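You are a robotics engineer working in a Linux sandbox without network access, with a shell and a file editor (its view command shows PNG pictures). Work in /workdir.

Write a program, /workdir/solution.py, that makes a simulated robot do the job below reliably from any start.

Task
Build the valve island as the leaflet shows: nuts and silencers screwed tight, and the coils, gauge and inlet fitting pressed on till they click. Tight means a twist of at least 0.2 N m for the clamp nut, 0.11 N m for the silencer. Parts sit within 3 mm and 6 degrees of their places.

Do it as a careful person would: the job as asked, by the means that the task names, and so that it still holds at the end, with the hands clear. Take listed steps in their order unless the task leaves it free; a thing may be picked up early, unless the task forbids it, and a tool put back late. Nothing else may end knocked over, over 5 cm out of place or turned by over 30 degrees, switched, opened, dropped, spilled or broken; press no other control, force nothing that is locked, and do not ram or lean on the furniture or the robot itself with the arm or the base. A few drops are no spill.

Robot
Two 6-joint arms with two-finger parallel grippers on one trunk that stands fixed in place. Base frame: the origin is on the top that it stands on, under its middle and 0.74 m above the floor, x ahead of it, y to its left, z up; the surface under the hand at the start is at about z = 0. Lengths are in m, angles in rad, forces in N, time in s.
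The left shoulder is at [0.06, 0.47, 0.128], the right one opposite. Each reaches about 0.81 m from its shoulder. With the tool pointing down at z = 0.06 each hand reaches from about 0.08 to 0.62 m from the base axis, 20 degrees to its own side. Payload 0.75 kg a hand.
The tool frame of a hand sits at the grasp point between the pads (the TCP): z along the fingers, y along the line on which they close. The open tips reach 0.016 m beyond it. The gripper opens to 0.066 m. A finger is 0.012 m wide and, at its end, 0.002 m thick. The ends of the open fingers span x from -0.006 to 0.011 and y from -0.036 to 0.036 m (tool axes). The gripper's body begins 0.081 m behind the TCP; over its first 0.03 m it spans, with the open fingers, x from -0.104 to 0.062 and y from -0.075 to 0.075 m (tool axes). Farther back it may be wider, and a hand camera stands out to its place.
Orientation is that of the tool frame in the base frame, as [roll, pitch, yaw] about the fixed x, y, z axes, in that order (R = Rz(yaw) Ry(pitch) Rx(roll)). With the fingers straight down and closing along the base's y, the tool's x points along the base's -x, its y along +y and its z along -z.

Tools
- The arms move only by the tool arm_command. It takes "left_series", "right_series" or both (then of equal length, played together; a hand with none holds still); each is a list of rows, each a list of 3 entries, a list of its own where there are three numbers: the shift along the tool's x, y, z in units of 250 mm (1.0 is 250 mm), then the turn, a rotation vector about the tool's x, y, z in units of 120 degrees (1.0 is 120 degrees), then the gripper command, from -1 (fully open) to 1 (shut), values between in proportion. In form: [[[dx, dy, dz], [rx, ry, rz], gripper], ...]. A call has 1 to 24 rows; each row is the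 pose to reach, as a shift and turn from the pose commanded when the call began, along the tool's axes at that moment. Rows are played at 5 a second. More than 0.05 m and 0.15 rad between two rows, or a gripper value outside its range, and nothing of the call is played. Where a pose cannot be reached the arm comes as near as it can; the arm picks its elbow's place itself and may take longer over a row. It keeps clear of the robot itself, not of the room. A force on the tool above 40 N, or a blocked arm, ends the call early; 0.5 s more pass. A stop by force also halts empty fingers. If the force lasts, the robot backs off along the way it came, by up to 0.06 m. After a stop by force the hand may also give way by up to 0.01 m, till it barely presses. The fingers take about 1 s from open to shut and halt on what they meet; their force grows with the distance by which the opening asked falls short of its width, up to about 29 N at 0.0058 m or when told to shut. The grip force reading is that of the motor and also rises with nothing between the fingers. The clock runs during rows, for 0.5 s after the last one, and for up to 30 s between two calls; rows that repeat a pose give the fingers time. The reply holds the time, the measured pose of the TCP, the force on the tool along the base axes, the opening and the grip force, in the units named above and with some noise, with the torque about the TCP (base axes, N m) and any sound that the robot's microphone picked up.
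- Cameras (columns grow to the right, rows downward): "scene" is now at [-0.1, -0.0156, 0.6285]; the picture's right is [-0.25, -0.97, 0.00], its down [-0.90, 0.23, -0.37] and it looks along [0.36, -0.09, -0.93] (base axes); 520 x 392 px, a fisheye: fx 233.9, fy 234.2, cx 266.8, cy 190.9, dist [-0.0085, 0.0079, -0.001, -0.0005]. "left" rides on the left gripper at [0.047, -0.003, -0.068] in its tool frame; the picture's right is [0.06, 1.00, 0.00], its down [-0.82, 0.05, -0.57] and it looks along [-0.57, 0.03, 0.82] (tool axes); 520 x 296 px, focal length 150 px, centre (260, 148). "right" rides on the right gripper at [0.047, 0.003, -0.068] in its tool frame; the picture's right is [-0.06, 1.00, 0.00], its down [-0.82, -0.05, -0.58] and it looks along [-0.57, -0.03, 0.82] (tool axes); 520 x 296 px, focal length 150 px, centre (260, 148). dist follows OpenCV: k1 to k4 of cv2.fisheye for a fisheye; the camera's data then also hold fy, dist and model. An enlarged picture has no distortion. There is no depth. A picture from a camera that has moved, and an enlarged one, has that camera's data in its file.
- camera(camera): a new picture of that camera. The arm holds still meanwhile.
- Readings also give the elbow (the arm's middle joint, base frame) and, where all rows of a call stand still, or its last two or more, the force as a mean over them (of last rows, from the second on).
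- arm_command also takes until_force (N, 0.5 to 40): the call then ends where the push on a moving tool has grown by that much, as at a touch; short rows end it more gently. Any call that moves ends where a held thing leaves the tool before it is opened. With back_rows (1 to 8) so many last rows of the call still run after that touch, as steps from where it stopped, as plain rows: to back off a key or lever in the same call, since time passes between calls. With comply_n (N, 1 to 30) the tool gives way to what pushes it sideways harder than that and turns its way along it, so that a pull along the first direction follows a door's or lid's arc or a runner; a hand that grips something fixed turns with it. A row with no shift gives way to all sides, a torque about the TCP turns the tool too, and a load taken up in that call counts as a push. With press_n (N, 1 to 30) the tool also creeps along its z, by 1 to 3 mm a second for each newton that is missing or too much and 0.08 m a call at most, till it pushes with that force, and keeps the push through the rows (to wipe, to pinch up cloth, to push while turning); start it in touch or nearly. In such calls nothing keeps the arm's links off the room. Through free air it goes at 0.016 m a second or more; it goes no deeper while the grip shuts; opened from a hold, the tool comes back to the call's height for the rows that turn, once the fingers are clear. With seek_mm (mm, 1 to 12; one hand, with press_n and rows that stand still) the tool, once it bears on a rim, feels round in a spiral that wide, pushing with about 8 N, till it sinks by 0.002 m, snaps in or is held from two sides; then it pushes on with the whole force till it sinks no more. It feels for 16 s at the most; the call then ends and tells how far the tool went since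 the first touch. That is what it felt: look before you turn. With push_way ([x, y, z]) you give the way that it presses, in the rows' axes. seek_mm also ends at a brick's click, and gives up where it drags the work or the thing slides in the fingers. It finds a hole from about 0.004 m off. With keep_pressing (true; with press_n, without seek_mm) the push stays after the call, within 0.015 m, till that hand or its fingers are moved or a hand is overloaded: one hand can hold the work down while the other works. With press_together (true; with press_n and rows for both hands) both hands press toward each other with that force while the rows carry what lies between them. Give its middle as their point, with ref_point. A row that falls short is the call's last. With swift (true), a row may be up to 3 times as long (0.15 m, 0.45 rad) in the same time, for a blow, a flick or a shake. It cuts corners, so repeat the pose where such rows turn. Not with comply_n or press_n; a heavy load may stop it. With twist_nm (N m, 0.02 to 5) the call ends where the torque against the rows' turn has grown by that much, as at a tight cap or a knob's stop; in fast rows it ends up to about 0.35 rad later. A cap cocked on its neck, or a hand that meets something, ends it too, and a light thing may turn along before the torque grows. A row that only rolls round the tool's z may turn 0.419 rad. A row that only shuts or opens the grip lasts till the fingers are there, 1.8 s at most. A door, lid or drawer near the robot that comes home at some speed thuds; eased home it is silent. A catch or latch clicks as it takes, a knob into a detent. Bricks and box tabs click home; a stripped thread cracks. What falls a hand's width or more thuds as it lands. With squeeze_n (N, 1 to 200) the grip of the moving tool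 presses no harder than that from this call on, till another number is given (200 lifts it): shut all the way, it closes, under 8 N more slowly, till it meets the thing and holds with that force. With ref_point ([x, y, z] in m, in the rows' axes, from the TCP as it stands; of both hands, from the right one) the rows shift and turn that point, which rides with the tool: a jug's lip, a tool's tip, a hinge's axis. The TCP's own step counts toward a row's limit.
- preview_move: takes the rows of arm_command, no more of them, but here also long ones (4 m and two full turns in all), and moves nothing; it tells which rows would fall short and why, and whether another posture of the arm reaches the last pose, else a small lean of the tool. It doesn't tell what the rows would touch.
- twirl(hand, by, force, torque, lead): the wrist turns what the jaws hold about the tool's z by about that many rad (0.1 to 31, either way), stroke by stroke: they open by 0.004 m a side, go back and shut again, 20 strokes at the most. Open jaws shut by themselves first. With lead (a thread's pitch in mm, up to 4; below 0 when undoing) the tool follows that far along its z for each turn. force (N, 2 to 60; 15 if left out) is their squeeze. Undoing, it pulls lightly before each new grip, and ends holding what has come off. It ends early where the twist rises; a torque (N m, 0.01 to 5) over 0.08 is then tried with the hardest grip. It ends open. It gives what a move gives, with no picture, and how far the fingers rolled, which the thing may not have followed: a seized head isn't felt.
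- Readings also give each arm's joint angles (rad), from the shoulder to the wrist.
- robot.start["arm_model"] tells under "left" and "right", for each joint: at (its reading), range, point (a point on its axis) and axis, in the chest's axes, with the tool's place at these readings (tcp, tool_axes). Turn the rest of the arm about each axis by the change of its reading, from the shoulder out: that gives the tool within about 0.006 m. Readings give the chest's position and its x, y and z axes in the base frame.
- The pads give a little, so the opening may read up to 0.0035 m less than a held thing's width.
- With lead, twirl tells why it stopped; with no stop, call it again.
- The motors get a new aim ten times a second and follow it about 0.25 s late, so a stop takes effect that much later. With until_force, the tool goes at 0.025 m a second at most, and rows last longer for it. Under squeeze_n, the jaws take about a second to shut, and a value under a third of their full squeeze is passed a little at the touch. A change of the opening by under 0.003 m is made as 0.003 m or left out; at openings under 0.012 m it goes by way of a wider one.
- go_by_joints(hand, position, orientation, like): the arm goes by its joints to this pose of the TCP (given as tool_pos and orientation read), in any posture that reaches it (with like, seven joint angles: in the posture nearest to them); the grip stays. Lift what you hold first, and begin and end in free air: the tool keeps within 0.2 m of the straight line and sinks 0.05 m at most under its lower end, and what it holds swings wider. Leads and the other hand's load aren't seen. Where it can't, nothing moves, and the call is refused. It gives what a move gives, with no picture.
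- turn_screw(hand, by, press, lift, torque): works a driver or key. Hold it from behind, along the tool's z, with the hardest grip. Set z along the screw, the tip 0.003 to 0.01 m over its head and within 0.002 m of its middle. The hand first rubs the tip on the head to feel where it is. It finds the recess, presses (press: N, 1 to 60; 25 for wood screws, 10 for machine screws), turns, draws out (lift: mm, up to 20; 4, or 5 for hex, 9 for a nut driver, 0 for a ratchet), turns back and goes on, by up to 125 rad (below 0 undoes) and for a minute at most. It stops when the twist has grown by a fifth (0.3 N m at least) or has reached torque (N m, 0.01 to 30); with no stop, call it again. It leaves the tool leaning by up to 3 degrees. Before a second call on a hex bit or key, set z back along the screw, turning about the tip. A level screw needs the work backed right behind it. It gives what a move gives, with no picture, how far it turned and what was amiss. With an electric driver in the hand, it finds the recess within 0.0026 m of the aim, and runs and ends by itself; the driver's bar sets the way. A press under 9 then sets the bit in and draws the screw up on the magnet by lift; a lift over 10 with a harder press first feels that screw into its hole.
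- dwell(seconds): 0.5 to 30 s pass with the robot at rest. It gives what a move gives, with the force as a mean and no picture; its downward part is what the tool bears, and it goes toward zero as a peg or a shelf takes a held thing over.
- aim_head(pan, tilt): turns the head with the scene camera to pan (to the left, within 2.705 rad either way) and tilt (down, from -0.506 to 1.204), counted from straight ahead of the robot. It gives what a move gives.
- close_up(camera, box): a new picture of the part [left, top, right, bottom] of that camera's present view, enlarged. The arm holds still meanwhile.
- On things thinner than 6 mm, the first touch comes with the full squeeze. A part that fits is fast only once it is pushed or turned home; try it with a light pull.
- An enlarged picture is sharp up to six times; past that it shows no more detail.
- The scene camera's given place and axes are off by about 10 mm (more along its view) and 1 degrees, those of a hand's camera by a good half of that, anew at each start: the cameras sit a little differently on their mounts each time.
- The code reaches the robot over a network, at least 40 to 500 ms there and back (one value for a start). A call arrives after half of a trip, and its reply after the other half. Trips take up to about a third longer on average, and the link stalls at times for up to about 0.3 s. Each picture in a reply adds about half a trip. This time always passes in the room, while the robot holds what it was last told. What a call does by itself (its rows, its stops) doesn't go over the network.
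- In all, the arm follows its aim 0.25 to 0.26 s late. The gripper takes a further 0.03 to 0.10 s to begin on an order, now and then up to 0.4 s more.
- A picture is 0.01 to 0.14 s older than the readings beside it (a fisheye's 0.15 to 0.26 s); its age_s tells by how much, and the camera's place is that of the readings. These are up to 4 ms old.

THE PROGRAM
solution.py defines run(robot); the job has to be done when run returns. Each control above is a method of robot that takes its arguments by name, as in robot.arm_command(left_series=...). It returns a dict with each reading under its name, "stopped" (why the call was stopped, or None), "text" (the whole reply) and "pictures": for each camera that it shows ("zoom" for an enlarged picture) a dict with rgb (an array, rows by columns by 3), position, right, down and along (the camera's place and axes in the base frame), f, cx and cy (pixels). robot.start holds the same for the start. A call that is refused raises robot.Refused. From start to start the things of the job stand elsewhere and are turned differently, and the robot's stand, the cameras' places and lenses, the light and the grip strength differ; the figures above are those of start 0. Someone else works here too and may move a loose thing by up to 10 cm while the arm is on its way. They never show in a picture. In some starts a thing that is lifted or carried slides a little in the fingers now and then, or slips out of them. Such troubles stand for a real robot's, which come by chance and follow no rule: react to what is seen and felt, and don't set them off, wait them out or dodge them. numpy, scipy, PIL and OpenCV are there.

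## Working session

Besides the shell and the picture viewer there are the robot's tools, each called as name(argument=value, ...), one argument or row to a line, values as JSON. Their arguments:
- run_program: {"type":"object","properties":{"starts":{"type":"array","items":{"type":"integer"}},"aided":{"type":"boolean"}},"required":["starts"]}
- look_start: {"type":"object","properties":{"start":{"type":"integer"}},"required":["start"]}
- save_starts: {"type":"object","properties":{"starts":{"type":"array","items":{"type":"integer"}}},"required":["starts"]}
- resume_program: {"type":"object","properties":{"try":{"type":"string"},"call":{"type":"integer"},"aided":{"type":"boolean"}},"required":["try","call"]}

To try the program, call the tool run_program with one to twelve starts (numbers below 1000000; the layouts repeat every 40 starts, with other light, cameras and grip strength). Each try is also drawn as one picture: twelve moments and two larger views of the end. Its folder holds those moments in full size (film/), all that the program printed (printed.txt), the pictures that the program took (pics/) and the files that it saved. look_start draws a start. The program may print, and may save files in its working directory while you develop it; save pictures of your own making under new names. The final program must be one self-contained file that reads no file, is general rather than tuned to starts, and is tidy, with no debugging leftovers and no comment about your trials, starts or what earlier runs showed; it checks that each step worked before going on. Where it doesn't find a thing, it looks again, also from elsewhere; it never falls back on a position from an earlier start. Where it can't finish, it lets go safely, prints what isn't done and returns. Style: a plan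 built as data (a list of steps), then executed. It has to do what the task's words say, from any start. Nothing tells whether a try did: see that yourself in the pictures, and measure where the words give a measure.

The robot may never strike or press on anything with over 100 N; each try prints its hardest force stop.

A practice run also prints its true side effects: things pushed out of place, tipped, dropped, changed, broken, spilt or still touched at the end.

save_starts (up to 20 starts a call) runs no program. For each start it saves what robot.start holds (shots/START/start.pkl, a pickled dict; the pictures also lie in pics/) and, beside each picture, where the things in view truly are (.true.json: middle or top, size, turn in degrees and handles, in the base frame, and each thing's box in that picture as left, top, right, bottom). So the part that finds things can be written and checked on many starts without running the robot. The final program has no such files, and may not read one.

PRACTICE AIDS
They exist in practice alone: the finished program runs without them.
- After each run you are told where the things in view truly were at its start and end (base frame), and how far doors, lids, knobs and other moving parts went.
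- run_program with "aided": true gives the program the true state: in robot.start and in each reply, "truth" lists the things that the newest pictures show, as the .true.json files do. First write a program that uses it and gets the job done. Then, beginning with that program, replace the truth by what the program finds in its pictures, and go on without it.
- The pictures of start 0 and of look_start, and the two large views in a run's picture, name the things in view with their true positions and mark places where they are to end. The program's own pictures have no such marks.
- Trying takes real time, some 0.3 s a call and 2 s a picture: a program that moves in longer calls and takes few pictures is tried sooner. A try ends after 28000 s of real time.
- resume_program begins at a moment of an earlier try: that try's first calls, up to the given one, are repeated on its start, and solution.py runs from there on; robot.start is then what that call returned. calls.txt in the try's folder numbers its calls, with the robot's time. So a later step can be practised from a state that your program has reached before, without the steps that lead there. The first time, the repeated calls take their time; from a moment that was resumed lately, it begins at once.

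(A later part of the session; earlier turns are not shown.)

```bash
cd /workdir; cat src/70_planning.py src/90_run.py src/95_dev.py; cat w/res.py b.sh
```

```text
# ---------------------------------------------------------------- choosing holds and ways

LOOK_HEIGHT, TRAVEL_HEIGHT = 0.06, 0.12
REGRASP_COST = 6.0
MOST_SLANT = {"lay": 38 * DEG, "press": 12 * DEG, "screw": 5 * DEG, None: np.pi}
HAND_CAMERA = pose(np.c_[EY, (-0.82, 0, -0.57), (-0.57, 0, 0.82)], (0.047, 0, -0.068))
TO_CAMERA = unit(HAND_CAMERA[:3, 3] - EZ * 0.012)       # from between the fingertips
LANDMARKS = cuboid(np.linspace(-0.155, 0.155, 17), (-0.034, 0, 0.034), (0,))
FALLS = np.array([3, 9, 16]) * MM       # how far a part that sits badly in the hand may be let fall
FOOT_STEPS = ((0.112, 0.06), (0.1, 0.09), (0.08, 0.12), (0.06, 0.15), (0.03, 0.3))    # radius and height round a shoulder
HAND_POINTS = np.vstack([hand_corners(0.05), cuboid((-25, 28), (-50, -25, 0, 25, 50), (-78, -104)) * MM])


class Grasps:
    """All tool poses, in the frame of a part, in which the hand can hold it."""

    def __init__(self, kind):
        rows = []
        for point, axis, width, depth, cost in kind.holds:
            zero = -EZ if abs(axis[2]) < 0.5 else EX
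            for y, angle in itertools.product((axis, -axis), np.arange(24) * 15 * DEG):
                z = rot(axis * angle) @ zero
                R = np.c_[np.cross(y, z), y, z]
                T = pose(R, point - R @ (0.003 * (z[2] > -0.99), 0, depth))
                if distance_to(PALM_SOLIDS, apply(inv(T), kind.corners)).min() > 0.005:
                    rows.append((T, width, cost))
        self.T, self.width, self.cost = (np.array(column) for column in zip(*rows))

    def turned(self, U):
        other = copy.copy(self)
        other.T = U @ self.T
        return other

    def plus(self, hold):
        """These grasps and the present hold, which comes once for each fall."""
        other = copy.copy(self)
        other.T = np.concatenate([self.T, [inv(hold.T) @ shift(z=-fall) for fall in FALLS]])
        other.width, other.cost = np.r_[self.width, [hold.width] * len(FALLS)], np.r_[self.cost, (FALLS / FALLS[0] - 1) ** 2]
        return other

    @property
    def slant(self):
        return np.arccos(np.clip(-self.T[:, 2, 2], -1, 1))


GRASPS = {kind: Grasps(kind) for kind in KINDS.values()}


@dataclass(eq=False)
class Spot:
    """A pose for a part, on the bench or, where it slides into place, on the manifold."""
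    T: np.ndarray
    slide: float = 0.0
    final: bool = False
    landmarks: np.ndarray = None    # points of the manifold by which a camera finds it


@dataclass
class Hop:
    """One pick and place."""
    arm: Arm
    grasp: np.ndarray
    width: float
    spot: Spot
    cost: float


@dataclass
class Hold:
    """A part in a hand, with its pose in the tool's frame and the spot that it is bound for."""
    arm: Arm
    part: Part
    T: np.ndarray
    width: float
    spot: Spot
    fast: bool = False      # it is fast on the manifold, so that it cannot be lifted

    @property
    def load(self):
        return apply(self.T, self.part.kind.corners)

    @property
    def pose(self):
        return self.arm.tool @ self.T

    @property
    def kept(self):
        return abs(self.arm.opening - self.width) < 4.5 * MM


class Surroundings:
    """What a hand must keep clear of."""

    def __init__(self, bench, without=None):
        self.bench, self.without = bench, without
        self.cloud = bench.cloud(without)
        self.tree = cKDTree(self.cloud)
        self.solids = np.concatenate([moved_solids(s.solid, T) for s, T in bench.members(without)])
        self.tall = np.concatenate([bench.leaflet.solid, ROBOT.solid])

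    def finger_room(self, T, opening):
        """How much room the fingers have; their tips may come close to what is under them."""
        tips = apply(T, hand_corners(opening)[np.r_[0:4, 12:16]])
        if min(tips[:, 2].min(), distance_to(self.solids, tips).min()) < 0:
            return -1.0
        near = self.cloud[self.tree.query_ball_point(apply(T, (0, 0, -0.03)), 0.085)]
        local = apply(inv(shift(z=2.5 * MM) @ T), near)
        return distance_to(finger_solids(opening), local).min() if len(near) else 1.0

    def palm_room(self, T):
        near = self.cloud[self.tree.query_ball_point(apply(T, (0, 0, -0.13)), 0.14)]
        lowest = apply(T, hand_corners(0)[24:])[:, 2].min()
        return min(lowest, distance_to(PALM_SOLIDS, apply(inv(T), near)).min() if len(near) else 1.0)

    def arm_room(self, arm, T):
        _, _, elbow, wrist = forward(arm.shoulder, inverse(arm.shoulder, T), True)
        return distance_to(self.tall, np.linspace(wrist, elbow, 6)).min() - 0.04

    def crowding(self, arm, T, width, lenient=False):
        """The cost of coming down to a pose with the fingers a little wider than the width."""
        own = own_room(np.array([forward(arm.shoulder, arm.solve(shift(z=z) @ T)) for z in (0, LOOK_HEIGHT / 2)])).min()
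        if not own > -0.008 * lenient:
            return np.inf
        fingers = self.finger_room(T, min(width + 0.006, FULL_OPENING))
        if fingers < (0.3 if lenient else 1) * MM:
            return np.inf
        body = min(self.palm_room(T), self.palm_room(shift(z=LOOK_HEIGHT) @ T), self.arm_room(arm, T))
        if body < (0 if lenient else 0.004):
            return np.inf
        return 4 * ramp(own, 0.03, -0.008) + 1.5 * ramp(body, 0.015, 0.004) + 0.5 * ramp(fingers, 0.003, 0.001)

    def widest(self, T, width):
        """The widest useful opening for which there is room."""
        openings = [min(width + 2 * margin * MM, FULL_OPENING) for margin in (9, 7, 5, 4, 3)]
        return next((o for o in openings if self.finger_room(T, o) > 2.5 * MM), openings[-1])

    def free_poses(self, kind):
        """Poses in which a part may be put down for a new hold; the first spots suit both arms."""
        flat = cKDTree(self.cloud[self.cloud[:, 2] < 0.2, :2])
        grid = cuboid(np.arange(0.09, 0.52, 0.01), np.arange(-0.36, 0.37, 0.01), (0,))
        far = np.max([np.linalg.norm((grid - shoulder)[:, :2], axis=1) for shoulder in SHOULDERS.values()], 0)
        merit, spots = np.minimum(flat.query(grid[:, :2])[0], kind.radius + 0.04) - 0.03 * far, []
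        for limit in (0.56, 0.56, 0.58, 0.58, 0.6, 0.63, 1, 1, 1):
            at = grid[(merit - (far > limit)).argmax()]
            merit[np.linalg.norm(grid - at, axis=1) < 0.05] = -1
            for down, yaw in itertools.product(kind.rests[:3], np.arange(12) * 30 * DEG):
                T = kind.resting(down, yaw, at)
                if flat.query(apply(T, kind.cloud[::5])[:, :2])[0].min() > 0.012:
                    spots.append(T)
        return spots


def own_room(T):
    """How far a hand at these poses stays from the robot's own feet and trunk."""
    points = HAND_POINTS @ T[..., :3, :3].swapaxes(-1, -2) + T[..., None, :3, 3]
    radius = np.hypot(points[..., 0] - SHOULDERS["left"][0], np.abs(points[..., 1]) - SHOULDERS["left"][1])
    feet = np.min([np.maximum(radius - width, points[..., 2] - top) for width, top in FOOT_STEPS], 0)
    trunk = np.hypot(points[..., 0] - np.minimum(0.028 - 0.39 * points[..., 2], 0.01), points[..., 1]) - 0.037
    return np.minimum(feet, trunk).min(-1)


def blindness(T, spot):
    """For tool poses at a spot on the manifold, how poor the camera's view of that place is."""
    local = np.einsum("nji,nmj->nmi", T[:, :3, :3], spot.landmarks - EZ * spot.slide - T[:, None, :3, 3])
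    x, y, z = np.moveaxis(apply(inv(HAND_CAMERA), local), -1, 0)
    in_sight = (np.abs(x) < 1.6 * z) & (y > -0.95 * z) & (y < 0.33 * np.abs(x) - 0.15 * z)
    share = np.average(in_sight, 1, 1 / (0.04 + np.linalg.norm(spot.landmarks - spot.T[:3, 3], axis=1)) ** 2)
    slope = np.arccos(np.clip(T[:, 2, :3] @ TO_CAMERA, -1, 1))
    return 4 * ramp(slope, 0.55, 1.4) + 2.5 * ramp(share, 0.5, 0.1)


def reach_costs(arms, grasps, spot, finish=None):
    """For each arm and grasp, how awkward it is to hold the part at a spot, apart from the things around it."""
    T = spot.T @ grasps.T
    lean, roll = np.arccos(np.clip(-T[:, 2, 2], -1, 1)), np.abs(T[:, 2, 1])
    lowest = (T[:, 2, :3] @ hand_corners(0).T).min(1) + T[:, 2, 3] - roll * grasps.width / 2
    use = (lean < 62 * DEG) & (roll < 0.3) & (lowest > 0) & (grasps.slant <= MOST_SLANT[finish])
    T, lean, roll, costs = T[use], lean[use], roll[use], np.full((len(arms), len(use)), np.inf, np.float32)
    plain = 1.2 * lean ** 2 + 0.6 * lean + 3 * roll + grasps.cost[use] / 2 + (blindness(T, spot) if spot.slide else 0)
    for row, arm in zip(costs, arms):
        row[use] = arm.effort(np.array([T, shift(z=spot.slide + 0.04) @ T])).max(0) + plain
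        if finish == "screw":
            row[use] += 0.4 * np.abs(np.nan_to_num(arm.solve(T)[:, 5]) + 2)
    return costs.ravel()


class Routes:
    """The cheapest ways on to a seat for each hold; of the spots the first are seats, the rest way stations."""

    def __init__(self, costs, seats):
        self.useful = np.flatnonzero(np.isfinite(costs).any(0))
        self.seats, table = seats, costs[:, self.useful].T.copy()
        self.levels = [(table[:, :seats].min(1), table[:, :seats].argmin(1), None)]
        stations = table[:, seats:]
        for _ in range(3 if stations.size else 0):
            onward = stations + self.levels[-1][0][:, None]
            via = stations + onward.min(0) + REGRASP_COST
            self.levels.append((via.min(1), seats + via.argmin(1), onward.argmin(0)))
        self.to_go = np.full(costs.shape[1], np.inf)
        self.to_go[self.useful] = np.min([level[0] for level in self.levels], 0)

    def chain(self, hold):
        """The (spot, hold) pairs at which the part is put down and taken up again on the way."""
        row, pairs = np.searchsorted(self.useful, hold), []
        depth = np.argmin([level[0][row] for level in self.levels])
        for _, spots, next_rows in self.levels[depth::-1]:
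            spot = spots[row]
            pairs.append((spot, self.useful[row]))
            if next_rows is not None:
                row = next_rows[spot - self.seats]
                pairs.append((spot, self.useful[row]))
        return pairs


def grasps_for(part, hold):
    """The part's grasps, with those of a round part turned to suit the way it lies or is held."""
    roll = 0.0
    if part.kind.shape.rolls and hold is not None:
        closing, fingers = inv(hold.T)[:2, 1:3].T
        roll = np.arctan2(closing[1], closing[0]) + np.pi * (closing[0] * fingers[1] < closing[1] * fingers[0])
    elif part.kind.shape.rolls and abs(part.T[2, 2]) < 0.98:
        roll = np.arctan2(part.T[2, 0], -part.T[2, 1])
    grasps = GRASPS[part.kind].turned(spin(roll))
    return (grasps if hold is None else grasps.plus(hold)), roll


def plan_hop(arms, bench, part, step, banned=(), earlier=None, hold=None):
    """The first pick and place on the best way that takes a part, which may be in a hand already, to its seat."""
    (grasps, roll), around, seat = grasps_for(part, hold), Surroundings(bench, part), bench.manifold @ step.T
    count, here, landmarks = len(grasps.T), Spot(part.T), apply(bench.manifold, LANDMARKS)
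    spots = [Spot(seat @ S, step.slide * MM, True, landmarks) for S in part.kind.symmetries]
    seats, costs = len(spots), np.array([reach_costs(arms, grasps, spot, step.finish) for spot in spots])
    picks, checked, favoured = reach_costs(arms, grasps, here), set(), np.zeros(len(arms) * count, bool)
    if earlier is not None:
        alike = np.einsum("nij,ij->n", grasps.T[:, :3, :3], earlier.grasp[:3, :3]) > 2.9
        favoured = np.concatenate([alike & (arm is earlier.arm) for arm in arms])
        picks += 2.5 * ~favoured
    if hold is not None:
        present = (arms.index(hold.arm) + 1) * count - 1 - np.arange(len(FALLS))
        picks[:], picks[present] = np.inf, 0
        checked.update((None, column) for column in present)

    def surcharge(index, column):
        """What obstacles and earlier mishaps add to the cost of a hold at a spot; it is charged once."""
        if (index, column) in checked:
            return 0.0
        checked.add((index, column))
        arm, k = arms[column // count], column % count
        T = (here if index is None else spots[index]).T @ grasps.T[k]
        refused = sum(who is arm and gap(T, U)[0] < 0.02 and gap(T, U)[1] < 20 * DEG for who, U in banned)
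        return 5 * refused + around.crowding(arm, T, grasps.width[k], index is None and favoured[column])

    routes, direct = Routes(costs, seats), True
    while True:
        column = (picks + routes.to_go).argmin()
        total = picks[column] + routes.to_go[column]
        if direct and total > REGRASP_COST:
            stations = [Spot(T @ spin(-roll)) for T in around.free_poses(part.kind)]
            stations += [Spot(seat @ spin(k * 15 * DEG), step.slide * MM, False, landmarks) for k in range(24 * step.in_port)]
            spots, direct = spots + stations, False
            costs = np.vstack([costs] + [reach_costs(arms, grasps, s) + 1.5 * (s.slide == 0) for s in stations])
            routes = Routes(costs, seats)
        elif not np.isfinite(total):
            raise Setback(f"no hand can bring the {part.kind.name} to its place")
        elif (None, column) not in checked:
            picks[column] += surcharge(None, column)
        else:
            chain = routes.chain(column)
            extras = [surcharge(*pair) for pair in chain]
            if sum(extras) < 0.3:
                arm, k = divmod(column, count)
                DEV.say("hop", part.kind.name, arms[arm].side, "cost", total, "legs", len(chain) // 2 + 1, "slant", grasps.slant[k] / DEG, "checked", len(checked), DEV.mmdeg(part.T), "->", DEV.mmdeg(spots[chain[0][0]].T))  #dev
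                return Hop(arms[arm], grasps.T[k], grasps.width[k], spots[chain[0][0]], total)
            for pair, extra in zip(chain, extras):
                costs[pair] += extra
            routes = Routes(costs, seats)


def safe_way(arm, bench, goal, load):
    """Joint readings that lead up, across and down to a pose; load holds points that ride with the tool."""
    points = np.vstack([hand_corners(FULL_OPENING), load])

    def raised(T):
        T = shift(z=max(0.0, TRAVEL_HEIGHT - apply(T, points)[:, 2].min())) @ T
        for _ in range(25):
            outward = unit((T[:3, 3] - arm.shoulder) * (1, 1, 0))
            if np.isnan(arm.solve(T)).any() or arm.solve(T)[2] < 0.45:
                T = pose(rot(np.cross(outward, EZ) * 3 * DEG) @ T[:3, :3], T[:3, 3] + EZ * MM)
            elif distance_to(bench.leaflet.solid, apply(T, points)).min() < 0.012:
                T = shift(*(0.01 * EZ - 0.012 * outward)) @ T
            else:
                break
        return T

    start = arm.tool
    if norm((start - goal)[:2, 3]) < 0.015 and gap(start, goal)[1] < 12 * DEG:
        return arm.straight(start, goal)
    up, down = raised(start), raised(goal)
    a, b = arm.solve(up), arm.solve(down)
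    count = int(max(np.abs(b - a).max() / 0.3, gap(up, down)[0] / 0.085)) + 1
    across = [arm.solve(raised(arm.tool_at(a + (b - a) * k / count))) for k in range(1, count + 1)]
    if np.isnan(across).any():
        raise Setback(f"there is no way there for the {arm.side} arm")
    return arm.straight(start, up) + across + (arm.straight(down, goal) if gap(down, goal)[0] > MM else [])


# ---------------------------------------------------------------- the job

def run(robot):
    worker, to_do = Worker(robot), list(PLAN)
    try:
        worker.prepare()
        DEV.save(worker)  #dev
        while to_do and worker.install(to_do[0]):
            to_do.pop(0)
    except TROUBLES as trouble:
        print(trouble)
    worker.stand_down()
    print("not done: " + ", ".join(step.part for step in to_do) if to_do else "the valve island is built")


import re, pickle, time, os, sys, traceback
from PIL import Image
np.set_printoptions(precision=2, suppress=True, linewidth=200)
class Dev:
    def __init__(s): s.n = 0; s.clock = 0; s.ims = []; s.t0 = time.time(); s.truth = []; s.calls = []; s.f = None; s.echo = False; s.c0 = time.process_time()
    def call(s, control, arguments, reply):
        s.n += 1; s.clock = reply.get('clock', s.clock)
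        if reply.get('truth'): s.truth = reply['truth']
        r = dict(reply); r['pictures'] = {k: {a: b for a, b in p.items() if a != 'rgb'} for k, p in (reply.get('pictures') or {}).items()}
        with open('calls.pkl', 'ab') as f: pickle.dump((control, arguments, r), f)
        keys = ('clock', 'left_', 'right_', 'chest', 'head')
        extra = [l for l in reply['text'].split('\n') if l.strip() and not l.startswith(keys) and 'joints allow' not in l and 'stops so far' not in l]
        if control not in ('camera', 'close_up') and (extra or reply.get('stopped')): s.say('   >', control, {k: v for k, v in arguments.items() if 'series' not in k and k != 'push_way'}, re.sub('; the commanded pose[^|]*', '', ' | '.join(extra))[:300])
    def say(s, *a):
        a = [f'[{s.n} {s.clock:.0f}s]'] + [round(float(x), 2) if isinstance(x, (float, np.floating)) else x for x in a]
        if s.echo: print(*a)
        else:
            with open('log.txt', 'a') as f: print(*a, file=f)
    def mmdeg(s, T): x = untwist(T); return np.r_[x[:3] * 1e3, x[3:] / DEG]
    def raw(s, tag, views, fit, blockers, **extra):
        V = [(cv2.imencode('.jpg', np.nan_to_num(v.rgb).clip(0, 255).astype(np.uint8), [cv2.IMWRITE_JPEG_QUALITY, 96])[1], v.f, v.centre, v.T, v.up) for v in views]
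        with open('raw.pkl', 'ab') as f: pickle.dump(dict(n=s.n, tag=tag, views=V, T=fit.T, score=fit.score, edges=fit.edges, blockers=blockers.astype(np.float32), **extra), f)
    def show(s, tag, view, shape, fit, blockers=NO_SOLIDS):
        im = np.nan_to_num(view.rgb).clip(0, 255).astype(np.uint8).copy()
        edges, _ = visible(shape, fit.T, view, blockers); used, uv, n, off, st = match_edges(view, fit.T, edges, 2)
        for p, o, k in zip(view.project(apply(fit.T, used[:, :3])), off, st):
            cv2.circle(im, tuple(np.round(p * 16).astype(int).tolist()), 8, (0, 255, 0) if k > .3 and abs(o) < 1.3 else (255, 0, 0), -1, cv2.LINE_AA, 4)
        cv2.putText(im, f'{s.n} {tag} {fit.score:.2f} e{fit.edges:.2f}', (2, 14), 0, .5, (255, 255, 0))
        os.makedirs('dbg', exist_ok=True); Image.fromarray(im).save(f'dbg/{s.n:04d}_{len(s.ims):03d}_{tag.replace(" ", "_")}.jpg', quality=88); s.ims.append(tag)
    def snap(s, tag, view):
        im = np.nan_to_num(view.rgb).clip(0, 255).astype(np.uint8).copy(); cv2.putText(im, f'{s.n} {tag}', (2, 14), 0, .5, (255, 255, 0))
        os.makedirs('dbg', exist_ok=True); Image.fromarray(im).save(f'dbg/{s.n:04d}_{len(s.ims):03d}_{tag.replace(" ", "_")}.jpg', quality=88); s.ims.append(tag)
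    def keep(s, name, obj): pickle.dump(obj, open(name + '.pkl', 'wb'))
    def state(s, w):
        b = w.bench; parts = lambda ps: [(p.kind.name, p.T, p.score) for p in ps]
        return dict(n=s.n, step=getattr(s, 'step', 0), gains=w.link.gains, head=w.head_correction, manifold=b.manifold, holder=b.holder, rack=b.rack, leaflet=vars(b.leaflet), strays=b.strays, loose=parts(b.loose), installed=parts(b.installed),
                    arms=[{**{k: v for k, v in vars(a).items() if k not in ('link', 'sightings')}, 'sightings': [vars(x) for x in a.sightings]} for a in w.arms])
    def save(s, w): os.makedirs('st', exist_ok=True); s.keep(f'st/{s.n}', s.state(w)); s.say('saved', 'real', int(time.time() - s.t0), 'cpu', int(time.process_time() - s.c0))
    def load(s, robot, path):
        d = pickle.load(open(path, 'rb')); s.n = d['n']; s.step = d.get('step', len(d['installed']))
        robot.start['pictures'] = {**{a['side']: a['lens'] for a in d['arms']}, 'scene': d['arms'][0]['lens']}
        w = Worker(robot); b = w.bench; w.link.gains = d['gains']; w.head_correction = d['head']; b.manifold, b.holder, b.rack = d['manifold'], d['holder'], d['rack']; vars(b.leaflet).update(d['leaflet']); b.strays = d.get('strays', [])
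        b.loose, b.installed = ([Part(KINDS[n], T, sc) for n, T, sc in d[k]] for k in ('loose', 'installed'))
        for a, e in zip(w.arms, d['arms']): vars(a).update(e); a.sightings = [Sighting(**x) for x in e['sightings']]
        return w
DEV = Dev()


def work(worker):
    global MOST_TRIES
    MOST_TRIES=8; broken=False
    for k in range(getattr(DEV,'step',0),len(PLAN)):
        step=PLAN[k]
        if step.part in SKIP or broken and k<17: continue
        DEV.say("STEP",k,step.part)
        if not worker.install(step):
            print("not done:", step.part); DEV.say("FAILED",k,step.part); worker.stand_down(); broken=broken or 2<=k<=10
        DEV.step=k+1; DEV.save(worker)
        if k>=LAST: break
    worker.stand_down(); DEV.say("END")
def run(robot):
  try:
    if STATE: w=DEV.load(robot,STATE)
    else: w=Worker(robot); w.prepare(); DEV.save(w)
    work(w)
  except Exception: DEV.say("CRASH",traceback.format_exc()); print(traceback.format_exc())
#!/bin/bash
# b.sh [RUN CALL [LAST [SKIP]]]
cd /workdir; if [ -n "$1" -a "$1" != - ]; then d=$(ls -d runs/$1* | head -1); echo "STATE='/workdir/$d/st/$2.pkl'"; else echo "STATE=None"; fi > w/cfg.py
echo "LAST=${3:-99}; SKIP='$4'.split(',')" >> w/cfg.py; ./build.sh dev w/cfg.py w/res.py; date
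```

```bash
cd /workdir; cat src/80_observer.py
```

```text
# ---------------------------------------------------------------- looking around

HEAD_TILT = 1.1
SURVEY_TILES = [(xs, (y - 0.2, y + 0.2)) for xs in ((-0.04, 0.35), (0.32, 0.74)) for y in (0.19, -0.19, 0.57, -0.57)]
STUDY_VIEWS = (     # how far from the manifold's middle, lean, roll, opening
    (0.03, -0.2, 0.0, 0.066), (0.05, 0.1, 1.0, 0.066), (0.06, -0.1, -1.3, 0.03),
    (0.08, 0.15, -2.2, 0.066), (-0.04, 0.3, 0.0, 0.045), (0.0, -0.2, 2.0, 0.03))
NO_LOAD = np.zeros((0, 3))


def fisheye_pixels(picture, points):
    local = apply(inv(camera_pose(picture)), points)
    radius = np.hypot(local[:, 0], local[:, 1]) + 1e-9
    angle = np.arctan2(radius, local[:, 2])
    angle = angle * np.polyval([*picture["dist"][::-1], 1], angle ** 2)
    return local[:, :2] * (angle / radius)[:, None] * (picture["f"], picture["fy"]) + (picture["cx"], picture["cy"])


class Observer:
    """Keeps the picture of the bench up to date."""

    def __init__(self, robot):
        self.link = Link(robot)
        self.arms = [Arm(self.link, side) for side in SHOULDERS]
        self.bench = Bench()
        self.pan, self.head_correction = 0.0, np.eye(4)

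    def park(self, arm):
        T = pose(pointing_down(0), arm.shoulder + (0.22, 0, 0.21))
        if gap(arm.tool, T)[0] > 0.04:
            known = self.bench.manifold is not None
            arm.run(safe_way(arm, self.bench, T, NO_LOAD) if known else [arm.solve(T)])

    def travel(self, arm, T, load=NO_LOAD):
        for other in self.arms:
            if other is not arm:
                self.park(other)
        arm.run(safe_way(arm, self.bench, T, load), hold=1)
        if gap(arm.tool, T)[0] > 3 * MM:
            arm.line(T, hold=1)
        if gap(arm.tool, T)[0] > 12 * MM:
            raise Setback(f"the {arm.side} arm does not get there")

    def head_views(self, pan):
        for arm in self.arms:
            self.park(arm)
        self.link.call("aim_head", pan=pan, tilt=HEAD_TILT)
        whole, views = self.link.picture("scene"), []
        limit = np.array(whole["rgb"].shape[1::-1])
        for xs, ys in SURVEY_TILES:
            uv = fisheye_pixels(whole, cuboid(xs, ys, (0,)))
            picture = self.link.picture("scene", (*np.maximum(uv.min(0), 0), *np.minimum(uv.max(0), limit)))
            views.append(View.of(picture, self.link.gains["scene"], camera_pose(picture)))
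        return views

    def prepare(self):
        """Finds the fixtures, learns the arms' errors from them, and finds the parts."""
        for pan in (0.0, 0.3, -0.3):
            views = self.head_views(pan)
            seen = self.bench.find_fixtures(plan_view(views))
            if seen is not None:
                break
        else:
            raise Setback("the manifold is not in sight")
        self.pan = pan
        self.bench.find_leaflet(plan_view(views))
        for arm in self.arms:
            self.study(arm)
        self.head_correction = self.bench.manifold @ inv(seen)
        self.survey(views)

    def survey(self, views=None):
        """Brings the list of loose parts up to date from the head camera."""
        bench = self.bench
        plan = plan_view([view.at(self.head_correction @ view.T) for view in views or self.head_views(self.pan)])
        bench.strays = []
        bench.loose = [part for part in bench.loose if self.still_there(plan, part)]
        bench.strays = bench.find_parts(plan, plan, [piece for arm in self.arms for piece in arm.pieces()])
        DEV.show("survey", plan, Shape.union(bench.members()), Fit(np.eye(4), len(bench.loose)))  #dev
        DEV.say("survey", [(p.kind.name, round(float(p.score), 2)) for p in bench.loose if p.score < .6], "missing", [k.name for k, n in bench.missing().items() if n > 0], "strays", np.round(bench.strays, 3).tolist())  #dev

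    def still_there(self, plan, part):
        kind = part.kind
        blockers = self.bench.solids(part.middle, 0.07 + kind.radius, part)
        fit = locate([plan], kind.shape, kind.centre, [part.T], 0.012, grain_for(kind), ON_SUPPORT, blockers, 1, 1.2)
        return fit.score > LEAST_SCORE

    def search(self, kind, last_seen):
        """Looks for a missing part with the head, then from close by: at likely places first, then all over."""
        bench, missing = self.bench, self.bench.missing()[kind]
        self.survey()
        places = [*bench.strays, last_seen, *apply(bench.manifold, cuboid((-0.32, -0.1, 0.1, 0.32), (0.05 * np.sign(bench.manifold[0, 1]),), (0,)))]
        if not any(part.kind is kind for part in bench.loose):
            places += sorted(cuboid((0.08, 0.24, 0.4, 0.56), np.linspace(-0.64, 0.64, 9), (0,)), key=lambda p: norm(p - last_seen))
        for place in places:
            if bench.missing()[kind] < max(missing, 1) and any(part.kind is kind for part in bench.loose):
                return
            self.inspect(place * (1, 1, 0))
        bench.refuted = []

    def inspect(self, place):
        """Looks for the missing parts around a place with a hand's camera."""
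        bench, around = self.bench, Surroundings(self.bench)
        choices = [(arm, self.view_pose(arm, place, lean, roll, 0.24), abs(lean) + 0.3 * abs(roll))
                   for arm in self.arms for lean in (-0.4, 0, 0.3, 0.6) for roll in (0, -1.5, 1.5)]
        costs = [cost + arm.effort(T) + 5 * norm(arm.shoulder - T[:3, 3]) for arm, T, cost in choices]
        for arm, T, _ in (choices[k] for k in np.argsort(costs) if np.isfinite(costs[k])):
            if min(around.palm_room(T), around.arm_room(arm, T), around.finger_room(T, FULL_OPENING)) > 0.02:
                arm.grip = FULL_OPENING
                self.travel(arm, T)
                view = arm.look(ball(place, 0.1))
                bench.strays = [stray for stray in bench.strays if norm(stray - place) > 0.03]
                bench.find_parts(plan_view([view]), view, arm.pieces()[:2])
                DEV.show("inspect", view, Shape.union(bench.members()), Fit(np.eye(4), len(bench.loose)))  #dev
                return

    @staticmethod
    def view_pose(arm, spot, lean, roll, height):
        """A tool pose, within reach if possible, in which the camera sees a spot from a height above it."""
        outward = unit((spot - arm.shoulder) * (1, 1, 0))
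        R = pointing_down(np.arctan2(outward[1], outward[0]), lean) @ rot(EZ * roll)
        sight = R @ unit(arm.mount()[:3, 2] + 2.5 * EZ)
        T = pose(R, spot + sight * height / sight[2] - R @ arm.mount()[:3, 3])
        while not np.isfinite(arm.effort(T)) and norm((T[:3, 3] - arm.shoulder)[:2]) > 0.3:
            T = shift(*(-0.02 * outward)) @ T
        return T

    def study(self, arm):
        """Looks at the manifold from several sides to learn how the arm and its camera truly stand."""
        for along, lean, roll, opening in STUDY_VIEWS:
            spot = self.bench.manifold[:3, 3] + unit(arm.shoulder * EY) * along
            arm.grip = opening
            arm.run([arm.solve(self.view_pose(arm, spot, lean, roll, 0.215))], hold=4)
            self.learn(arm, arm.look())
        arm.grip = FULL_OPENING
        self.park(arm)

    def learn(self, arm, view):
        arm.study_fingers(view)
        fit = search_island(view, self.bench.island(), self.bench.manifold, arm.fingers(view))
        DEV.raw("study", [view], fit, arm.fingers(view), installed=[], prior=self.bench.manifold, pivot=np.zeros(3))  #dev
        DEV.show("study", view, MANIFOLD, fit, arm.fingers(view))  #dev
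        if fit.edges > 0.72 and fit.seen > 300:
            arm.note(view, fit, np.zeros(3))
        self.bench.manifold = calibrate(self.arms, self.bench.manifold)

    def sight_island(self, arm, view, near, blockers):
        """The manifold's pose as this hand's camera has it, most exact near a point."""
        T, shape = self.bench.manifold, self.bench.island()
        pivot, blockers = apply(inv(T), near), np.concatenate([blockers, arm.fingers(view)])
        spread, views = [0.003] * 3 + [0.5 * DEG] * 3, [view]
        fit = refine(views, shape, arm.drift @ T, (3, 2.2, 1.4, 0.9, 0.6), spread, blockers, pivot, T)
        if fit.seen < 600:
            views.append(arm.look().at(view.T))
            fit = refine(views, shape, arm.drift @ T, (4, 3, 2, 1.2, 0.7), spread, blockers, pivot, T)
        if fit.edges < 0.7:
            starts = [shift(*step) @ T for step in ball(np.zeros(3), 4 * MM)]
            fits = [refine(views, shape, U, (4, 3, 2, 1.2, 0.7), spread, blockers, pivot, T) for U in starts]
            fit = max(fits + [fit], key=lambda f: f.edges)
        DEV.raw("island", views, fit, blockers, installed=[(p.kind.name, p.T) for p in self.bench.installed], prior=T, pivot=pivot)  #dev
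        DEV.show("island", view, shape, fit, blockers)  #dev
        DEV.say("island", len(views), fit.edges, fit.seen, (apply(fit.T, pivot) - near) / MM, rotvec(fit.T @ inv(T)) / DEG)  #dev
        if fit.edges < 0.45 or fit.seen < 120:
            raise Setback("the manifold is not seen well enough")
        arm.drift = fit.T @ inv(T)
        return fit.T

    def sight_loose(self, arm, part, step):
        """Looks at a part and notes where it is; returns its pose as this hand's camera has it, or None if it is gone."""
        kind, seat = part.kind, self.bench.manifold @ step.T
        if norm(part.middle - apply(seat, kind.centre)) < step.slide * MM + 0.035:
            view = arm.look(ball(apply(seat, kind.centre), min(kind.radius, 0.06) + 0.035))
            self.sight_island(arm, view, seat[:3, 3], moved_solids(kind.shape.solid, seat))
            fit = self.sight_seated(arm, view.at(inv(arm.drift) @ view.T), part, step)
            if fit.score < LEAST_SCORE - 0.05:
                return None
            part.T = fit.T
            return arm.drift @ fit.T
        fit = self.sight_part(arm, arm.look(ball(part.middle, kind.radius + 0.018)), part)
        if fit.score < LEAST_SCORE:
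            self.bench.refuted.append((kind, part.middle))
            return None
        T = inv(self.sight_neighbours(arm, part, fit.T)) @ fit.T
        part.T = shift(z=kind.lowest(part.T) - kind.lowest(T)) @ T
        return fit.T

    def sight_seated(self, arm, view, part, step):
        """Finds a part on its seat or part way down to it, else anywhere close by."""
        kind, seat = part.kind, self.bench.manifold @ step.T
        blockers = np.concatenate([self.bench.solids(seat[:3, 3], 0.12 + kind.radius, part), arm.fingers(view)])
        turns = np.arange(3 if 4 < kind.turns < 24 else 1) * 2 * np.pi / kind.turns / 3
        spread = [0.5 * MM, 0.5 * MM, 2 * MM, 1.5 * DEG, 1.5 * DEG, 1 if kind.turns > 2 else 1.5 * DEG]
        fits = [refine([view], kind.shape, shift(z=height * MM) @ seat @ spin(turn), (2.2, 1.5, 1, 0.6), spread, blockers, kind.centre)
                for height in np.arange(0, step.slide + 1, 3.5) for turn in turns]
        fit = max(fits, key=lambda f: f.score)
        fit.T = read_dial(view, kind, kind.nearest(fit.T, part.T))
        DEV.raw("result", [view], fit, blockers, kind=kind.name, seat=step.T, prior=seat)  #dev
        DEV.show("seated", view, kind.shape, fit, blockers)  #dev
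        DEV.say("seated", kind.name, fit.score, DEV.mmdeg(inv(seat) @ fit.T), np.round([f.score for f in fits], 2))  #dev
        if fit.score < 0.7:
            other = self.sight_part(arm, view, part)
            fit = other if other.score > fit.score + 0.06 else fit
        return fit

    def sight_neighbours(self, arm, part, seen):
        """How far off this hand's camera has the things that stand close to a part, which it sees at a pose."""
        kind, outline = part.kind, apply(part.T, part.kind.corners)
        things = self.bench.fixtures() + [(p.kind.shape, p.T) for p in self.bench.loose if p is not part]
        close = [(shape, T) for shape, T in things if distance_to(shape.solid, apply(inv(T), outline)).min() < 0.035]
        if not close:
            return np.eye(4)
        view, shape, spread = arm.look(), Shape.union(close), [0.008, 0.008, 0.004, DEG, DEG, 1.5 * DEG]
        blockers = np.concatenate([arm.fingers(view), moved_solids(kind.shape.solid, seen)])
        starts = [shift(*(apply(seen, kind.centre) - part.middle) * share) for share in (0, 1)]
        fit = max((refine([view], shape, T, (5, 3.5, 2.5, 1.6, 1.1), spread, blockers, part.middle) for T in starts), key=lambda f: f.edges)
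        DEV.show("near", view, shape, fit, blockers)  #dev
        DEV.say("neighbours", len(close), fit.edges, fit.seen, (apply(fit.T, part.middle) - part.middle) / MM, rotvec(fit.T) / DEG)  #dev
        return fit.T if fit.edges > 0.5 and fit.seen > 60 else np.eye(4)

    def sight_part(self, arm, view, part):
        """Finds a loose part again close to where it should be."""
        kind, middle = part.kind, part.middle
        blockers = np.concatenate([self.bench.solids(middle, 0.12 + kind.radius, part), arm.fingers(view)])
        spread = [0.02, 0.02, 3 * MM, 2 * DEG, 2 * DEG, 1]
        poses = [shift(*middle) @ spin(k * 8 * DEG) @ shift(*-middle) @ part.T for k in (0, -1, 1)]
        fit = locate([view], kind.shape, kind.centre, poses, 0.014, grain_for(kind), spread, blockers, 3)
        for search, enough in ((locate_resting, 0.8), (locate_tumbled, 0.7)):
            if fit.score < enough and (search is locate_resting or fit.score > 0.3):
                other = search([view], kind, view.project(middle), kind.lowest(part.T), 0.02, blockers)
                fit = other if other.score > fit.score + 0.02 else fit
        views = [view] + self.sight_eyelets(arm, view, kind, fit, spread, blockers, kind.centre)
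        fit.T = read_dial(view, kind, kind.nearest(fit.T, part.T))
        DEV.raw("part", views, fit, blockers, kind=kind.name, prior=part.T)  #dev
        DEV.show(kind.name, views[-1], kind.shape, fit, blockers)  #dev
        DEV.say("part", kind.name, fit.score, (apply(fit.T, kind.centre) - middle) / MM, "low", kind.lowest(fit.T) / MM)  #dev
        return fit

    def sight_held(self, arm, view, hold):
        """Measures anew how the part sits between the fingers."""
        kind, view, fingers = hold.part.kind, view.at(arm.mount()), finger_solids(arm.opening + 0.001)
        spread, pivot = [4 * MM, 1 * MM, 4 * MM, 2 * DEG, 6 * DEG, 4 * DEG], apply(inv(hold.T), EZ * 0.008)
        fit = refine([view], kind.shape, hold.T, (2.5, 1.8, 1.2, 0.8, 0.5, 0.4), spread, fingers, pivot)
        if fit.score < 0.82:
            sight = unit(apply(hold.T, pivot) - view.eye)
            poses = [shift(*(sight * depth + EZ * 0.008)) @ spin(turn * DEG, EY) @ shift(z=-0.008) @ hold.T
                     for depth in (-0.005, 0, 0.005) for turn in range(-30, 31, 6)]
            other = locate([view], kind.shape, pivot, poses, 0.012, 0.7 * MM, spread, fingers, 4, 0.4, sight)
            fit = other if other.score > fit.score + 0.02 else fit
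        views = [view] + self.sight_eyelets(arm, view, kind, fit, spread, fingers, pivot)
        DEV.raw("held", views, fit, fingers, kind=kind.name, prior=hold.T, opening=arm.opening)  #dev
        DEV.show("held", views[-1], kind.shape, fit, fingers)  #dev
        DEV.say("held", fit.score, (apply(fit.T, pivot) - apply(hold.T, pivot)) / MM, rotvec(fit.T @ inv(hold.T)) / DEG)  #dev
        if fit.score > 0.45:
            hold.T = read_dial(view, kind, kind.nearest(fit.T, hold.T))
        return fit.score

    @staticmethod
    def sight_eyelets(arm, view, kind, fit, spread, blockers, pivot):
        """Corrects a fit along the part's length by enlarged pictures of its holes; returns these pictures."""
        wide, to_base = View.of(arm.lens, np.ones(3), view.T), arm.tool @ arm.mount() @ inv(view.T)
        holes = [apply(fit.T, eyelet) for eyelet in kind.eyelets if fit.score > 0.4]
        zooms = [arm.look(apply(to_base, ball(hole, 0.025))).at(view.T) for hole in holes if wide.shows(wide.project(hole), -5)]

        def borne_out(T):
            checks = [judge(zoom, T, *visible(kind.shape, T, zoom, blockers), apply(T, pivot)) for zoom in zooms]
            return sum(check.edges * check.seen for check in checks)

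        if zooms:
            poses = [refine([view] + zooms, kind.shape, fit.T @ shift(x), (2.6, 2, 1.4, 0.9, 0.6), spread, blockers, pivot).T
                     for x in np.linspace(-0.014, 0.014, 9)]
            DEV.say("eyelet", np.round([borne_out(T) for T in poses]), np.round([(inv(fit.T) @ T)[0, 3] / MM for T in poses]))  #dev
            fit.T = max(poses, key=borne_out)
        return zooms
```

```bash
cd /workdir; cat src/60_arm.py; sed -n 1,140p src/50_bench.py | grep -n "def \|class " ; grep -n -A12 "def missing" src/50_bench.py
```

```text
# ---------------------------------------------------------------- the robot

FULL_OPENING = 0.066
STICTION = np.array([3.0, 13.0, 6.5, 3.5, 4.0, 3.5]) * 1e-3      # how far a joint trails its aim, rad
LEAD_SHARE = np.array([0.85, 0.9, 0.8, 0.85, 0.3, 0.8])
ERROR_SPREAD = np.r_[[0.05] * 6, [0.015] * 3, [0.005] * 3, [0.012] * 3]  # joint offsets, sag, camera mount


class Setback(Exception):
    """A move or a check went wrong; the step can be tried again."""


TROUBLES = (Setback, ValueError, ArithmeticError, cv2.error)    # the last three come of pictures that make no sense


class Link:
    """The robot's controls and its latest readings."""

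    def __init__(self, robot):
        self.robot = robot
        self.readings, self.sounds = dict(robot.start), ""
        self.gains = {name: colour_gains(picture["rgb"]) for name, picture in robot.start["pictures"].items()}

    def call(self, control, **arguments):
        try:
            reply = getattr(self.robot, control)(**arguments)
        except self.robot.Refused as refusal:
            raise Setback(f"{control} was refused: {refusal}") from refusal
        self.readings.update(reply)
        self.sounds += f" {reply.get('heard', '')}"
        DEV.call(control, arguments, reply)  #dev
        return reply

    @property
    def heard_click(self):
        return "snap" in self.sounds or "click" in self.sounds

    def picture(self, camera, box=None):
        if box is None:
            return self.call("camera", camera=camera)["pictures"][camera]
        return self.call("close_up", camera=camera, box=[float(v) for v in box])["pictures"]["zoom"]


@dataclass
class Sighting:
    """A known thing as a hand's camera saw it, kept to learn the arm's errors from."""
    joints: np.ndarray      # None for the hand's own fingers
    seen: np.ndarray        # the thing's pose in the camera's frame
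    pivot: np.ndarray
    weight: np.ndarray


class Arm:
    """One arm with its hand and camera. Poses that go in and out are true ones, not the motors' readings."""

    def __init__(self, link, side):
        self.link, self.side, self.shoulder = link, side, SHOULDERS[side]
        self.errors = np.zeros(len(ERROR_SPREAD))
        self.sightings = []
        self.grip = FULL_OPENING
        self.aim = self.read = self.reading()
        self.slack = np.zeros(6)
        self.drift = np.eye(4)      # how far off its camera last saw the manifold
        self.lens = link.robot.start["pictures"][side]
        self.mounts = [inv(self.read) @ camera_pose(self.lens)]
        self.stated_mount = self.mounts[0]
        self.fresh = False

    def reading(self):
        r = self.link.readings
        return pose(Rotation.from_euler("xyz", r[self.side + "_orientation"]).as_matrix(), r[self.side + "_tool_pos"])

    @property
    def opening(self):
        return self.link.readings[self.side + "_opening"]

    @property
    def force(self):
        return np.array(self.link.readings[self.side + "_ft_force"])

    @property
    def twist(self):
        """The torque with which the hand turns what it holds clockwise."""
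        return -float(np.dot(self.link.readings[self.side + "_wrist_torque"], self.read[:3, 2]))

    @property
    def joints(self):
        return self.joints_of(self.read)

    def joints_of(self, T):
        wrist = T[:3, 3] - HAND * T[:3, 2] - self.shoulder
        excess = max(0.0, norm(wrist) - (UPPER + FORE - 1e-5))
        return inverse(self.shoulder, shift(*(-excess * unit(wrist))) @ T)

    def deviation(self, q, errors=None):
        """By how much the joints truly stand off their readings."""
        e = self.errors if errors is None else errors
        pitch = q[..., 1] + q[..., 2] - np.pi / 2
        result = e[:6] + 0 * q
        result[..., 1] += e[6] * (np.sin(q[..., 1] + ELBOW_SET) - 0.6)
        result[..., 3] += e[7] * np.sin(q[..., 3]) * np.sin(q[..., 4])
        result[..., 4] += e[8] * np.cos(pitch + q[..., 4])
        return result

    def tool_at(self, q, errors=None):
        return forward(self.shoulder, q + self.deviation(q, errors))

    @property
    def tool(self):
        return self.tool_at(self.joints)

    def mount(self, errors=None):
        return self.stated_mount @ twist((self.errors if errors is None else errors)[9:])

    def solve(self, T):
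        """The joint readings at which the tool truly has this pose, or these poses."""
        q = inverse(self.shoulder, T)
        return q - self.deviation(q - self.errors[:6])

    def effort(self, T):
        """How awkward it is to hold these poses; infinite where the arm cannot."""
        q = self.solve(T)
        room = np.minimum(q - JOINT_LOW, JOINT_HIGH - q)
        bend = q[..., 2] + min(self.errors[2], 0)
        fine = (room > 0.07).all(-1) & (bend > 0.5) & (q[..., 4] > 0.35) & (np.abs(q[..., 0]) < 2.3) & (np.abs(q[..., 3]) < 1.5)
        return np.where(fine, 2 * ramp(bend, 1.0, 0.4) + ramp(room.min(-1), 0.3, 0) + 0.1 * np.abs(q[..., 5]), np.inf)

    # -- moving

    def rows(self, aims):
        grip = float(np.clip(1 - 2 * self.grip / FULL_OPENING, -1, 1))
        steps = [untwist(inv(self.aim) @ T) for T in aims]
        return {self.side + "_series": [[(s[:3] / 0.25).tolist(), (s[3:] / (120 * DEG)).tolist(), grip] for s in steps]}

    def play(self, aims, **options):
        """Sends poses as the motors count them; returns the last reply."""
        for first in range(0, len(aims), 24):
            batch = aims[first:first + 24]
            reply = self.link.call("arm_command", **self.rows(batch), **options)
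            self.aim, self.read, self.fresh = batch[-1], self.reading(), True
            if reply["stopped"] or "press_n" in options or "out of reach" in reply["text"]:
                self.resume()
                break
        return reply

    def resume(self):
        """Takes up the pose in which a stop or one of the robot's own routines has left the arm."""
        self.aim = self.read = self.reading()
        self.slack = np.zeros(6)

    def between(self, stops, pace):
        """Rows that lead through joint angles at a share of the top speed, and slow down at the end."""
        aims, start = [], self.joints_of(self.aim)
        for end in stops:
            probes = [forward(self.shoulder, start + (end - start) * t) for t in np.linspace(0, 1, 5)]
            longest = np.max([gap(a, b) for a, b in zip(probes, probes[1:])], 0) * 4
            count = int(max(longest[0] / 0.046, longest[1] / 0.138, np.abs(end - start).max() / 0.16) / pace) + 1
            shares = np.arange(1, count + 1) / count
            if end is stops[-1] and longest[0] / count > 5 * MM:
                shares = np.r_[shares[:-1], 1 - 0.4 / count, 1 - 0.12 / count, 1]
            aims += [forward(self.shoulder, start + (end - start) * t) for t in shares]
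            start = end
        return aims

    def run(self, stops, pace=1.0, hold=0, free=True, **options):
        """Goes through joint readings, with the aim led by as much as the joints will trail."""
        led, before, lead = [], self.joints, self.slack
        for q in stops:
            change, before = q - before, q
            lead = np.where(np.abs(change) > 4e-4, np.sign(change) * STICTION * LEAD_SHARE, lead)
            led.append(q + lead)
        aims = self.between(led, pace)
        reply = self.play(aims + aims[-1:] * hold, **options)
        if reply["stopped"] and free:
            raise Setback(f"the {self.side} arm was stopped: {reply['stopped']}")
        if free:
            far = (np.abs(change) > 3 * STICTION) & (np.arange(6) != 4) & (self.aim is aims[-1])
            lag = np.clip(self.joints_of(self.aim) - self.joints, -STICTION, STICTION)
            self.slack = np.where(far, np.sign(change) * STICTION, lag)
            self.aim = forward(self.shoulder, self.joints + self.slack)
        return reply

    def straight(self, start, end):
        """Joint readings along a straight line of the tool; the first step is short, to take up the slack."""
        distance, angle = gap(start, end)
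        count = int(max(distance / 0.035, angle / 0.3)) + 1
        shares = np.arange(1, count + 1) / count
        turn = rotvec(start[:3, :3].T @ end[:3, :3])
        stops = [self.solve(pose(start[:3, :3] @ rot(turn * t), start[:3, 3] + (end - start)[:3, 3] * t))
                 for t in (np.r_[1.5 * MM / distance, shares] if distance > 4 * MM else shares)]
        if np.isnan(stops).any():
            raise Setback(f"the {self.side} arm cannot reach there")
        return stops

    def line(self, T, pace=0.5, **options):
        return self.run(self.straight(self.tool, T), pace, **options)

    def settle(self, T, point=(0, 0, 0), across=0.4 * MM, along=1.0 * MM, yaw=0.5 * DEG, tries=5):
        """Brings a point that rides with the tool to where it is at pose T; the light joints do the fine work."""
        for attempt in range(tries + 1):
            q, tool = self.joints, self.tool
            lever = tool[:3, :3] @ point
            error = np.r_[apply(T, point) - apply(tool, point), rotvec(T[:3, :3] @ tool[:3, :3].T)]
            coarse = abs(error[2]) > along or norm(error[3:5]) > 1.0 * DEG
            if attempt == tries or not coarse and norm(error[:2]) < across and abs(error[5]) < yaw:
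                return error
            J = forward(self.shoulder, q + self.deviation(q), True)[1]
            J[:3] += np.cross(J[3:].T, lever).T
            weights = 1 / np.array([0.1 * MM, 0.1 * MM, 0.3 * MM if coarse else 1.0, 0.5 * DEG, 0.5 * DEG, 0.1 * DEG])
            used = np.array([True, coarse, coarse, True, True, True])
            step = np.zeros(6)
            step[used] = np.linalg.lstsq(J[:, used] * weights[:, None], error * weights, rcond=None)[0]
            self.run([q + step], pace=0.1, hold=3)

    def set_grip(self, opening, rows=1):
        self.grip = min(opening, FULL_OPENING)
        return self.play([self.aim] * rows)

    # -- seeing

    def look(self, around=None):
        """A picture with the camera's true pose; enlarged to the given points, if any."""
        box = None
        if around is not None:
            wide = View.of(self.lens, np.ones(3), self.tool @ self.mount())
            uv = np.clip(wide.project(around), 0, wide.size)
            size = np.clip((np.ptp(uv, axis=0) / wide.size).max() * 1.1, 0.17, 1) * wide.size
            corner = np.clip((uv.min(0) + uv.max(0) - size) / 2, 0, wide.size - size)
            box = (*corner, *(corner + size))
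        picture = self.link.picture(self.side, box)
        if self.fresh and len(self.mounts) < 30:
            self.mounts.append(inv(self.read) @ camera_pose(picture))
            self.stated_mount = self.mounts[0] @ twist(np.median([untwist(inv(self.mounts[0]) @ M) for M in self.mounts], 0))
        self.read, self.fresh = camera_pose(picture) @ inv(self.stated_mount), False
        return View.of(picture, self.link.gains[self.side], self.tool @ self.mount())

    def pieces(self):
        """The hand and the links as convex pieces."""
        _, _, elbow, wrist = forward(self.shoulder, self.joints, True)
        return ([apply(self.tool, corners) for corners in hand_pieces(self.opening)]
                + [np.vstack([ball(end, 0.04), ball(elbow, 0.04)]) for end in (self.shoulder, wrist)])

    def fingers(self, view):
        """The fingers as pieces that hide things in one of this hand's pictures."""
        return moved_solids(finger_solids(self.opening), view.T @ inv(self.mount()))

    def note(self, view, fit, pivot, of_fingers=False):
        """Keeps a good fit of the manifold or of the fingers for the next calibration."""
        floor = np.array([0.25 * MM] * 3 + [0.1 * DEG] * 3) * (1 if of_fingers else 1.6)
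        spread = np.linalg.inv(fit.information + np.diag(1 / LOOSE ** 2)) + np.diag(floor ** 2)
        weight = np.linalg.cholesky(np.linalg.inv(spread)).T
        self.sightings.append(Sighting(None if of_fingers else self.joints, inv(view.T) @ fit.T, pivot, weight))

    def misfits(self, errors, manifold):
        result, mount = [errors / ERROR_SPREAD], self.mount(errors)
        for s in self.sightings:
            known = np.eye(4) if s.joints is None else manifold
            T = (np.eye(4) if s.joints is None else self.tool_at(s.joints, errors)) @ mount @ s.seen
            turn = cv2.Rodrigues(T[:3, :3] @ known[:3, :3].T)[0].ravel()
            result.append(s.weight @ np.r_[apply(T, s.pivot) - apply(known, s.pivot), turn])
        return np.concatenate(result)

    def study_fingers(self, view):
        """Learns from the fingertips in a picture how the camera truly sits on the hand."""
        view, shape, tips = view.at(self.mount()), finger_edges(self.opening), EZ * 0.012
        shape.skin = table_of(np.array(mirrored([[0.004, self.opening / 2 + 0.004, 0]]))[:, 0], unit(EX - EZ), 1, BLACK)
        fit = locate([view], shape, tips, [shift(*(view.eye - tips) * k) for k in (-0.1, -0.05, 0, 0.05, 0.1)],
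                     0.014, 1.2 * MM, [0.01] * 3 + [0.8 * DEG] * 3, finest=0.8, level=unit(view.eye - tips))
        DEV.show("fingers", view, shape, fit)  #dev
        if fit.edges > 0.55:
            self.note(view, fit, tips, of_fingers=True)


def calibrate(arms, manifold):
    """Fits the arms' errors and the manifold's place to all sightings; returns the manifold's pose."""
    n = len(ERROR_SPREAD)

    def placed(x):
        return pose(rot(EZ * x[-1]) @ manifold[:3, :3], manifold[:3, 3] + x[-4:-1])

    def misfits(x):
        level = (manifold[2, 3] + x[-2] - MANIFOLD_TOP * MM) / (0.5 * MM)
        return np.concatenate([arm.misfits(x[k * n:k * n + n], placed(x)) for k, arm in enumerate(arms)]
                              + [[level], x[-4:] / (0.015, 0.015, 1, 0.02)])

    start = np.concatenate([arm.errors for arm in arms] + [np.zeros(4)])
    x = least_squares(misfits, start, x_scale=0.01, loss="soft_l1", f_scale=2, max_nfev=15).x
    for k, arm in enumerate(arms):
        arm.errors = x[k * n:k * n + n]
    DEV.say("calibrated", *[np.r_[a.errors[:9] / DEG, a.errors[9:12] / MM, a.errors[12:] / DEG] for a in arms], DEV.mmdeg(placed(x)), "rms", misfits(x).std())  #dev
    return placed(x)

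10:def robot_shape():
22:def plan_view(views):
34:def silhouette(view, pieces, T=np.eye(4), grow=0):
48:def bench_top(plan):
60:def blobs(mask, least):
71:def opened(mask, width):
75:def levelled(T, height):
79:class Bench:
82:    def __init__(self):
89:    def fixtures(self):
92:    def members(self, without=None):
99:    def solids(self, near, reach, without=None, skip=None):
104:    def cloud(self, without=None):
107:    def missing(self):
112:    def island(self):
116:    def floors(self, view, pixel):
125:    def find_fixtures(self, plan):
107:    def missing(self):
108-        """How many parts of each kind are not accounted for."""
109-        return {kind: sum(step.kind is kind for step in PLAN) - sum(p.kind is kind for p in self.installed + self.loose)
110-                for kind in KINDS.values()}
111-
112-    def island(self):
113-        """The manifold with what is installed on it, as one shape."""
114-        return Shape.union([(MANIFOLD, np.eye(4))] + [(p.kind.shape, p.T) for p in self.installed])
115-
116-    def floors(self, view, pixel):
117-        """The heights of the supports that a thing seen at the pixel may rest on."""
118-        heights = []
119-        for shape, T in self.fixtures():
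```

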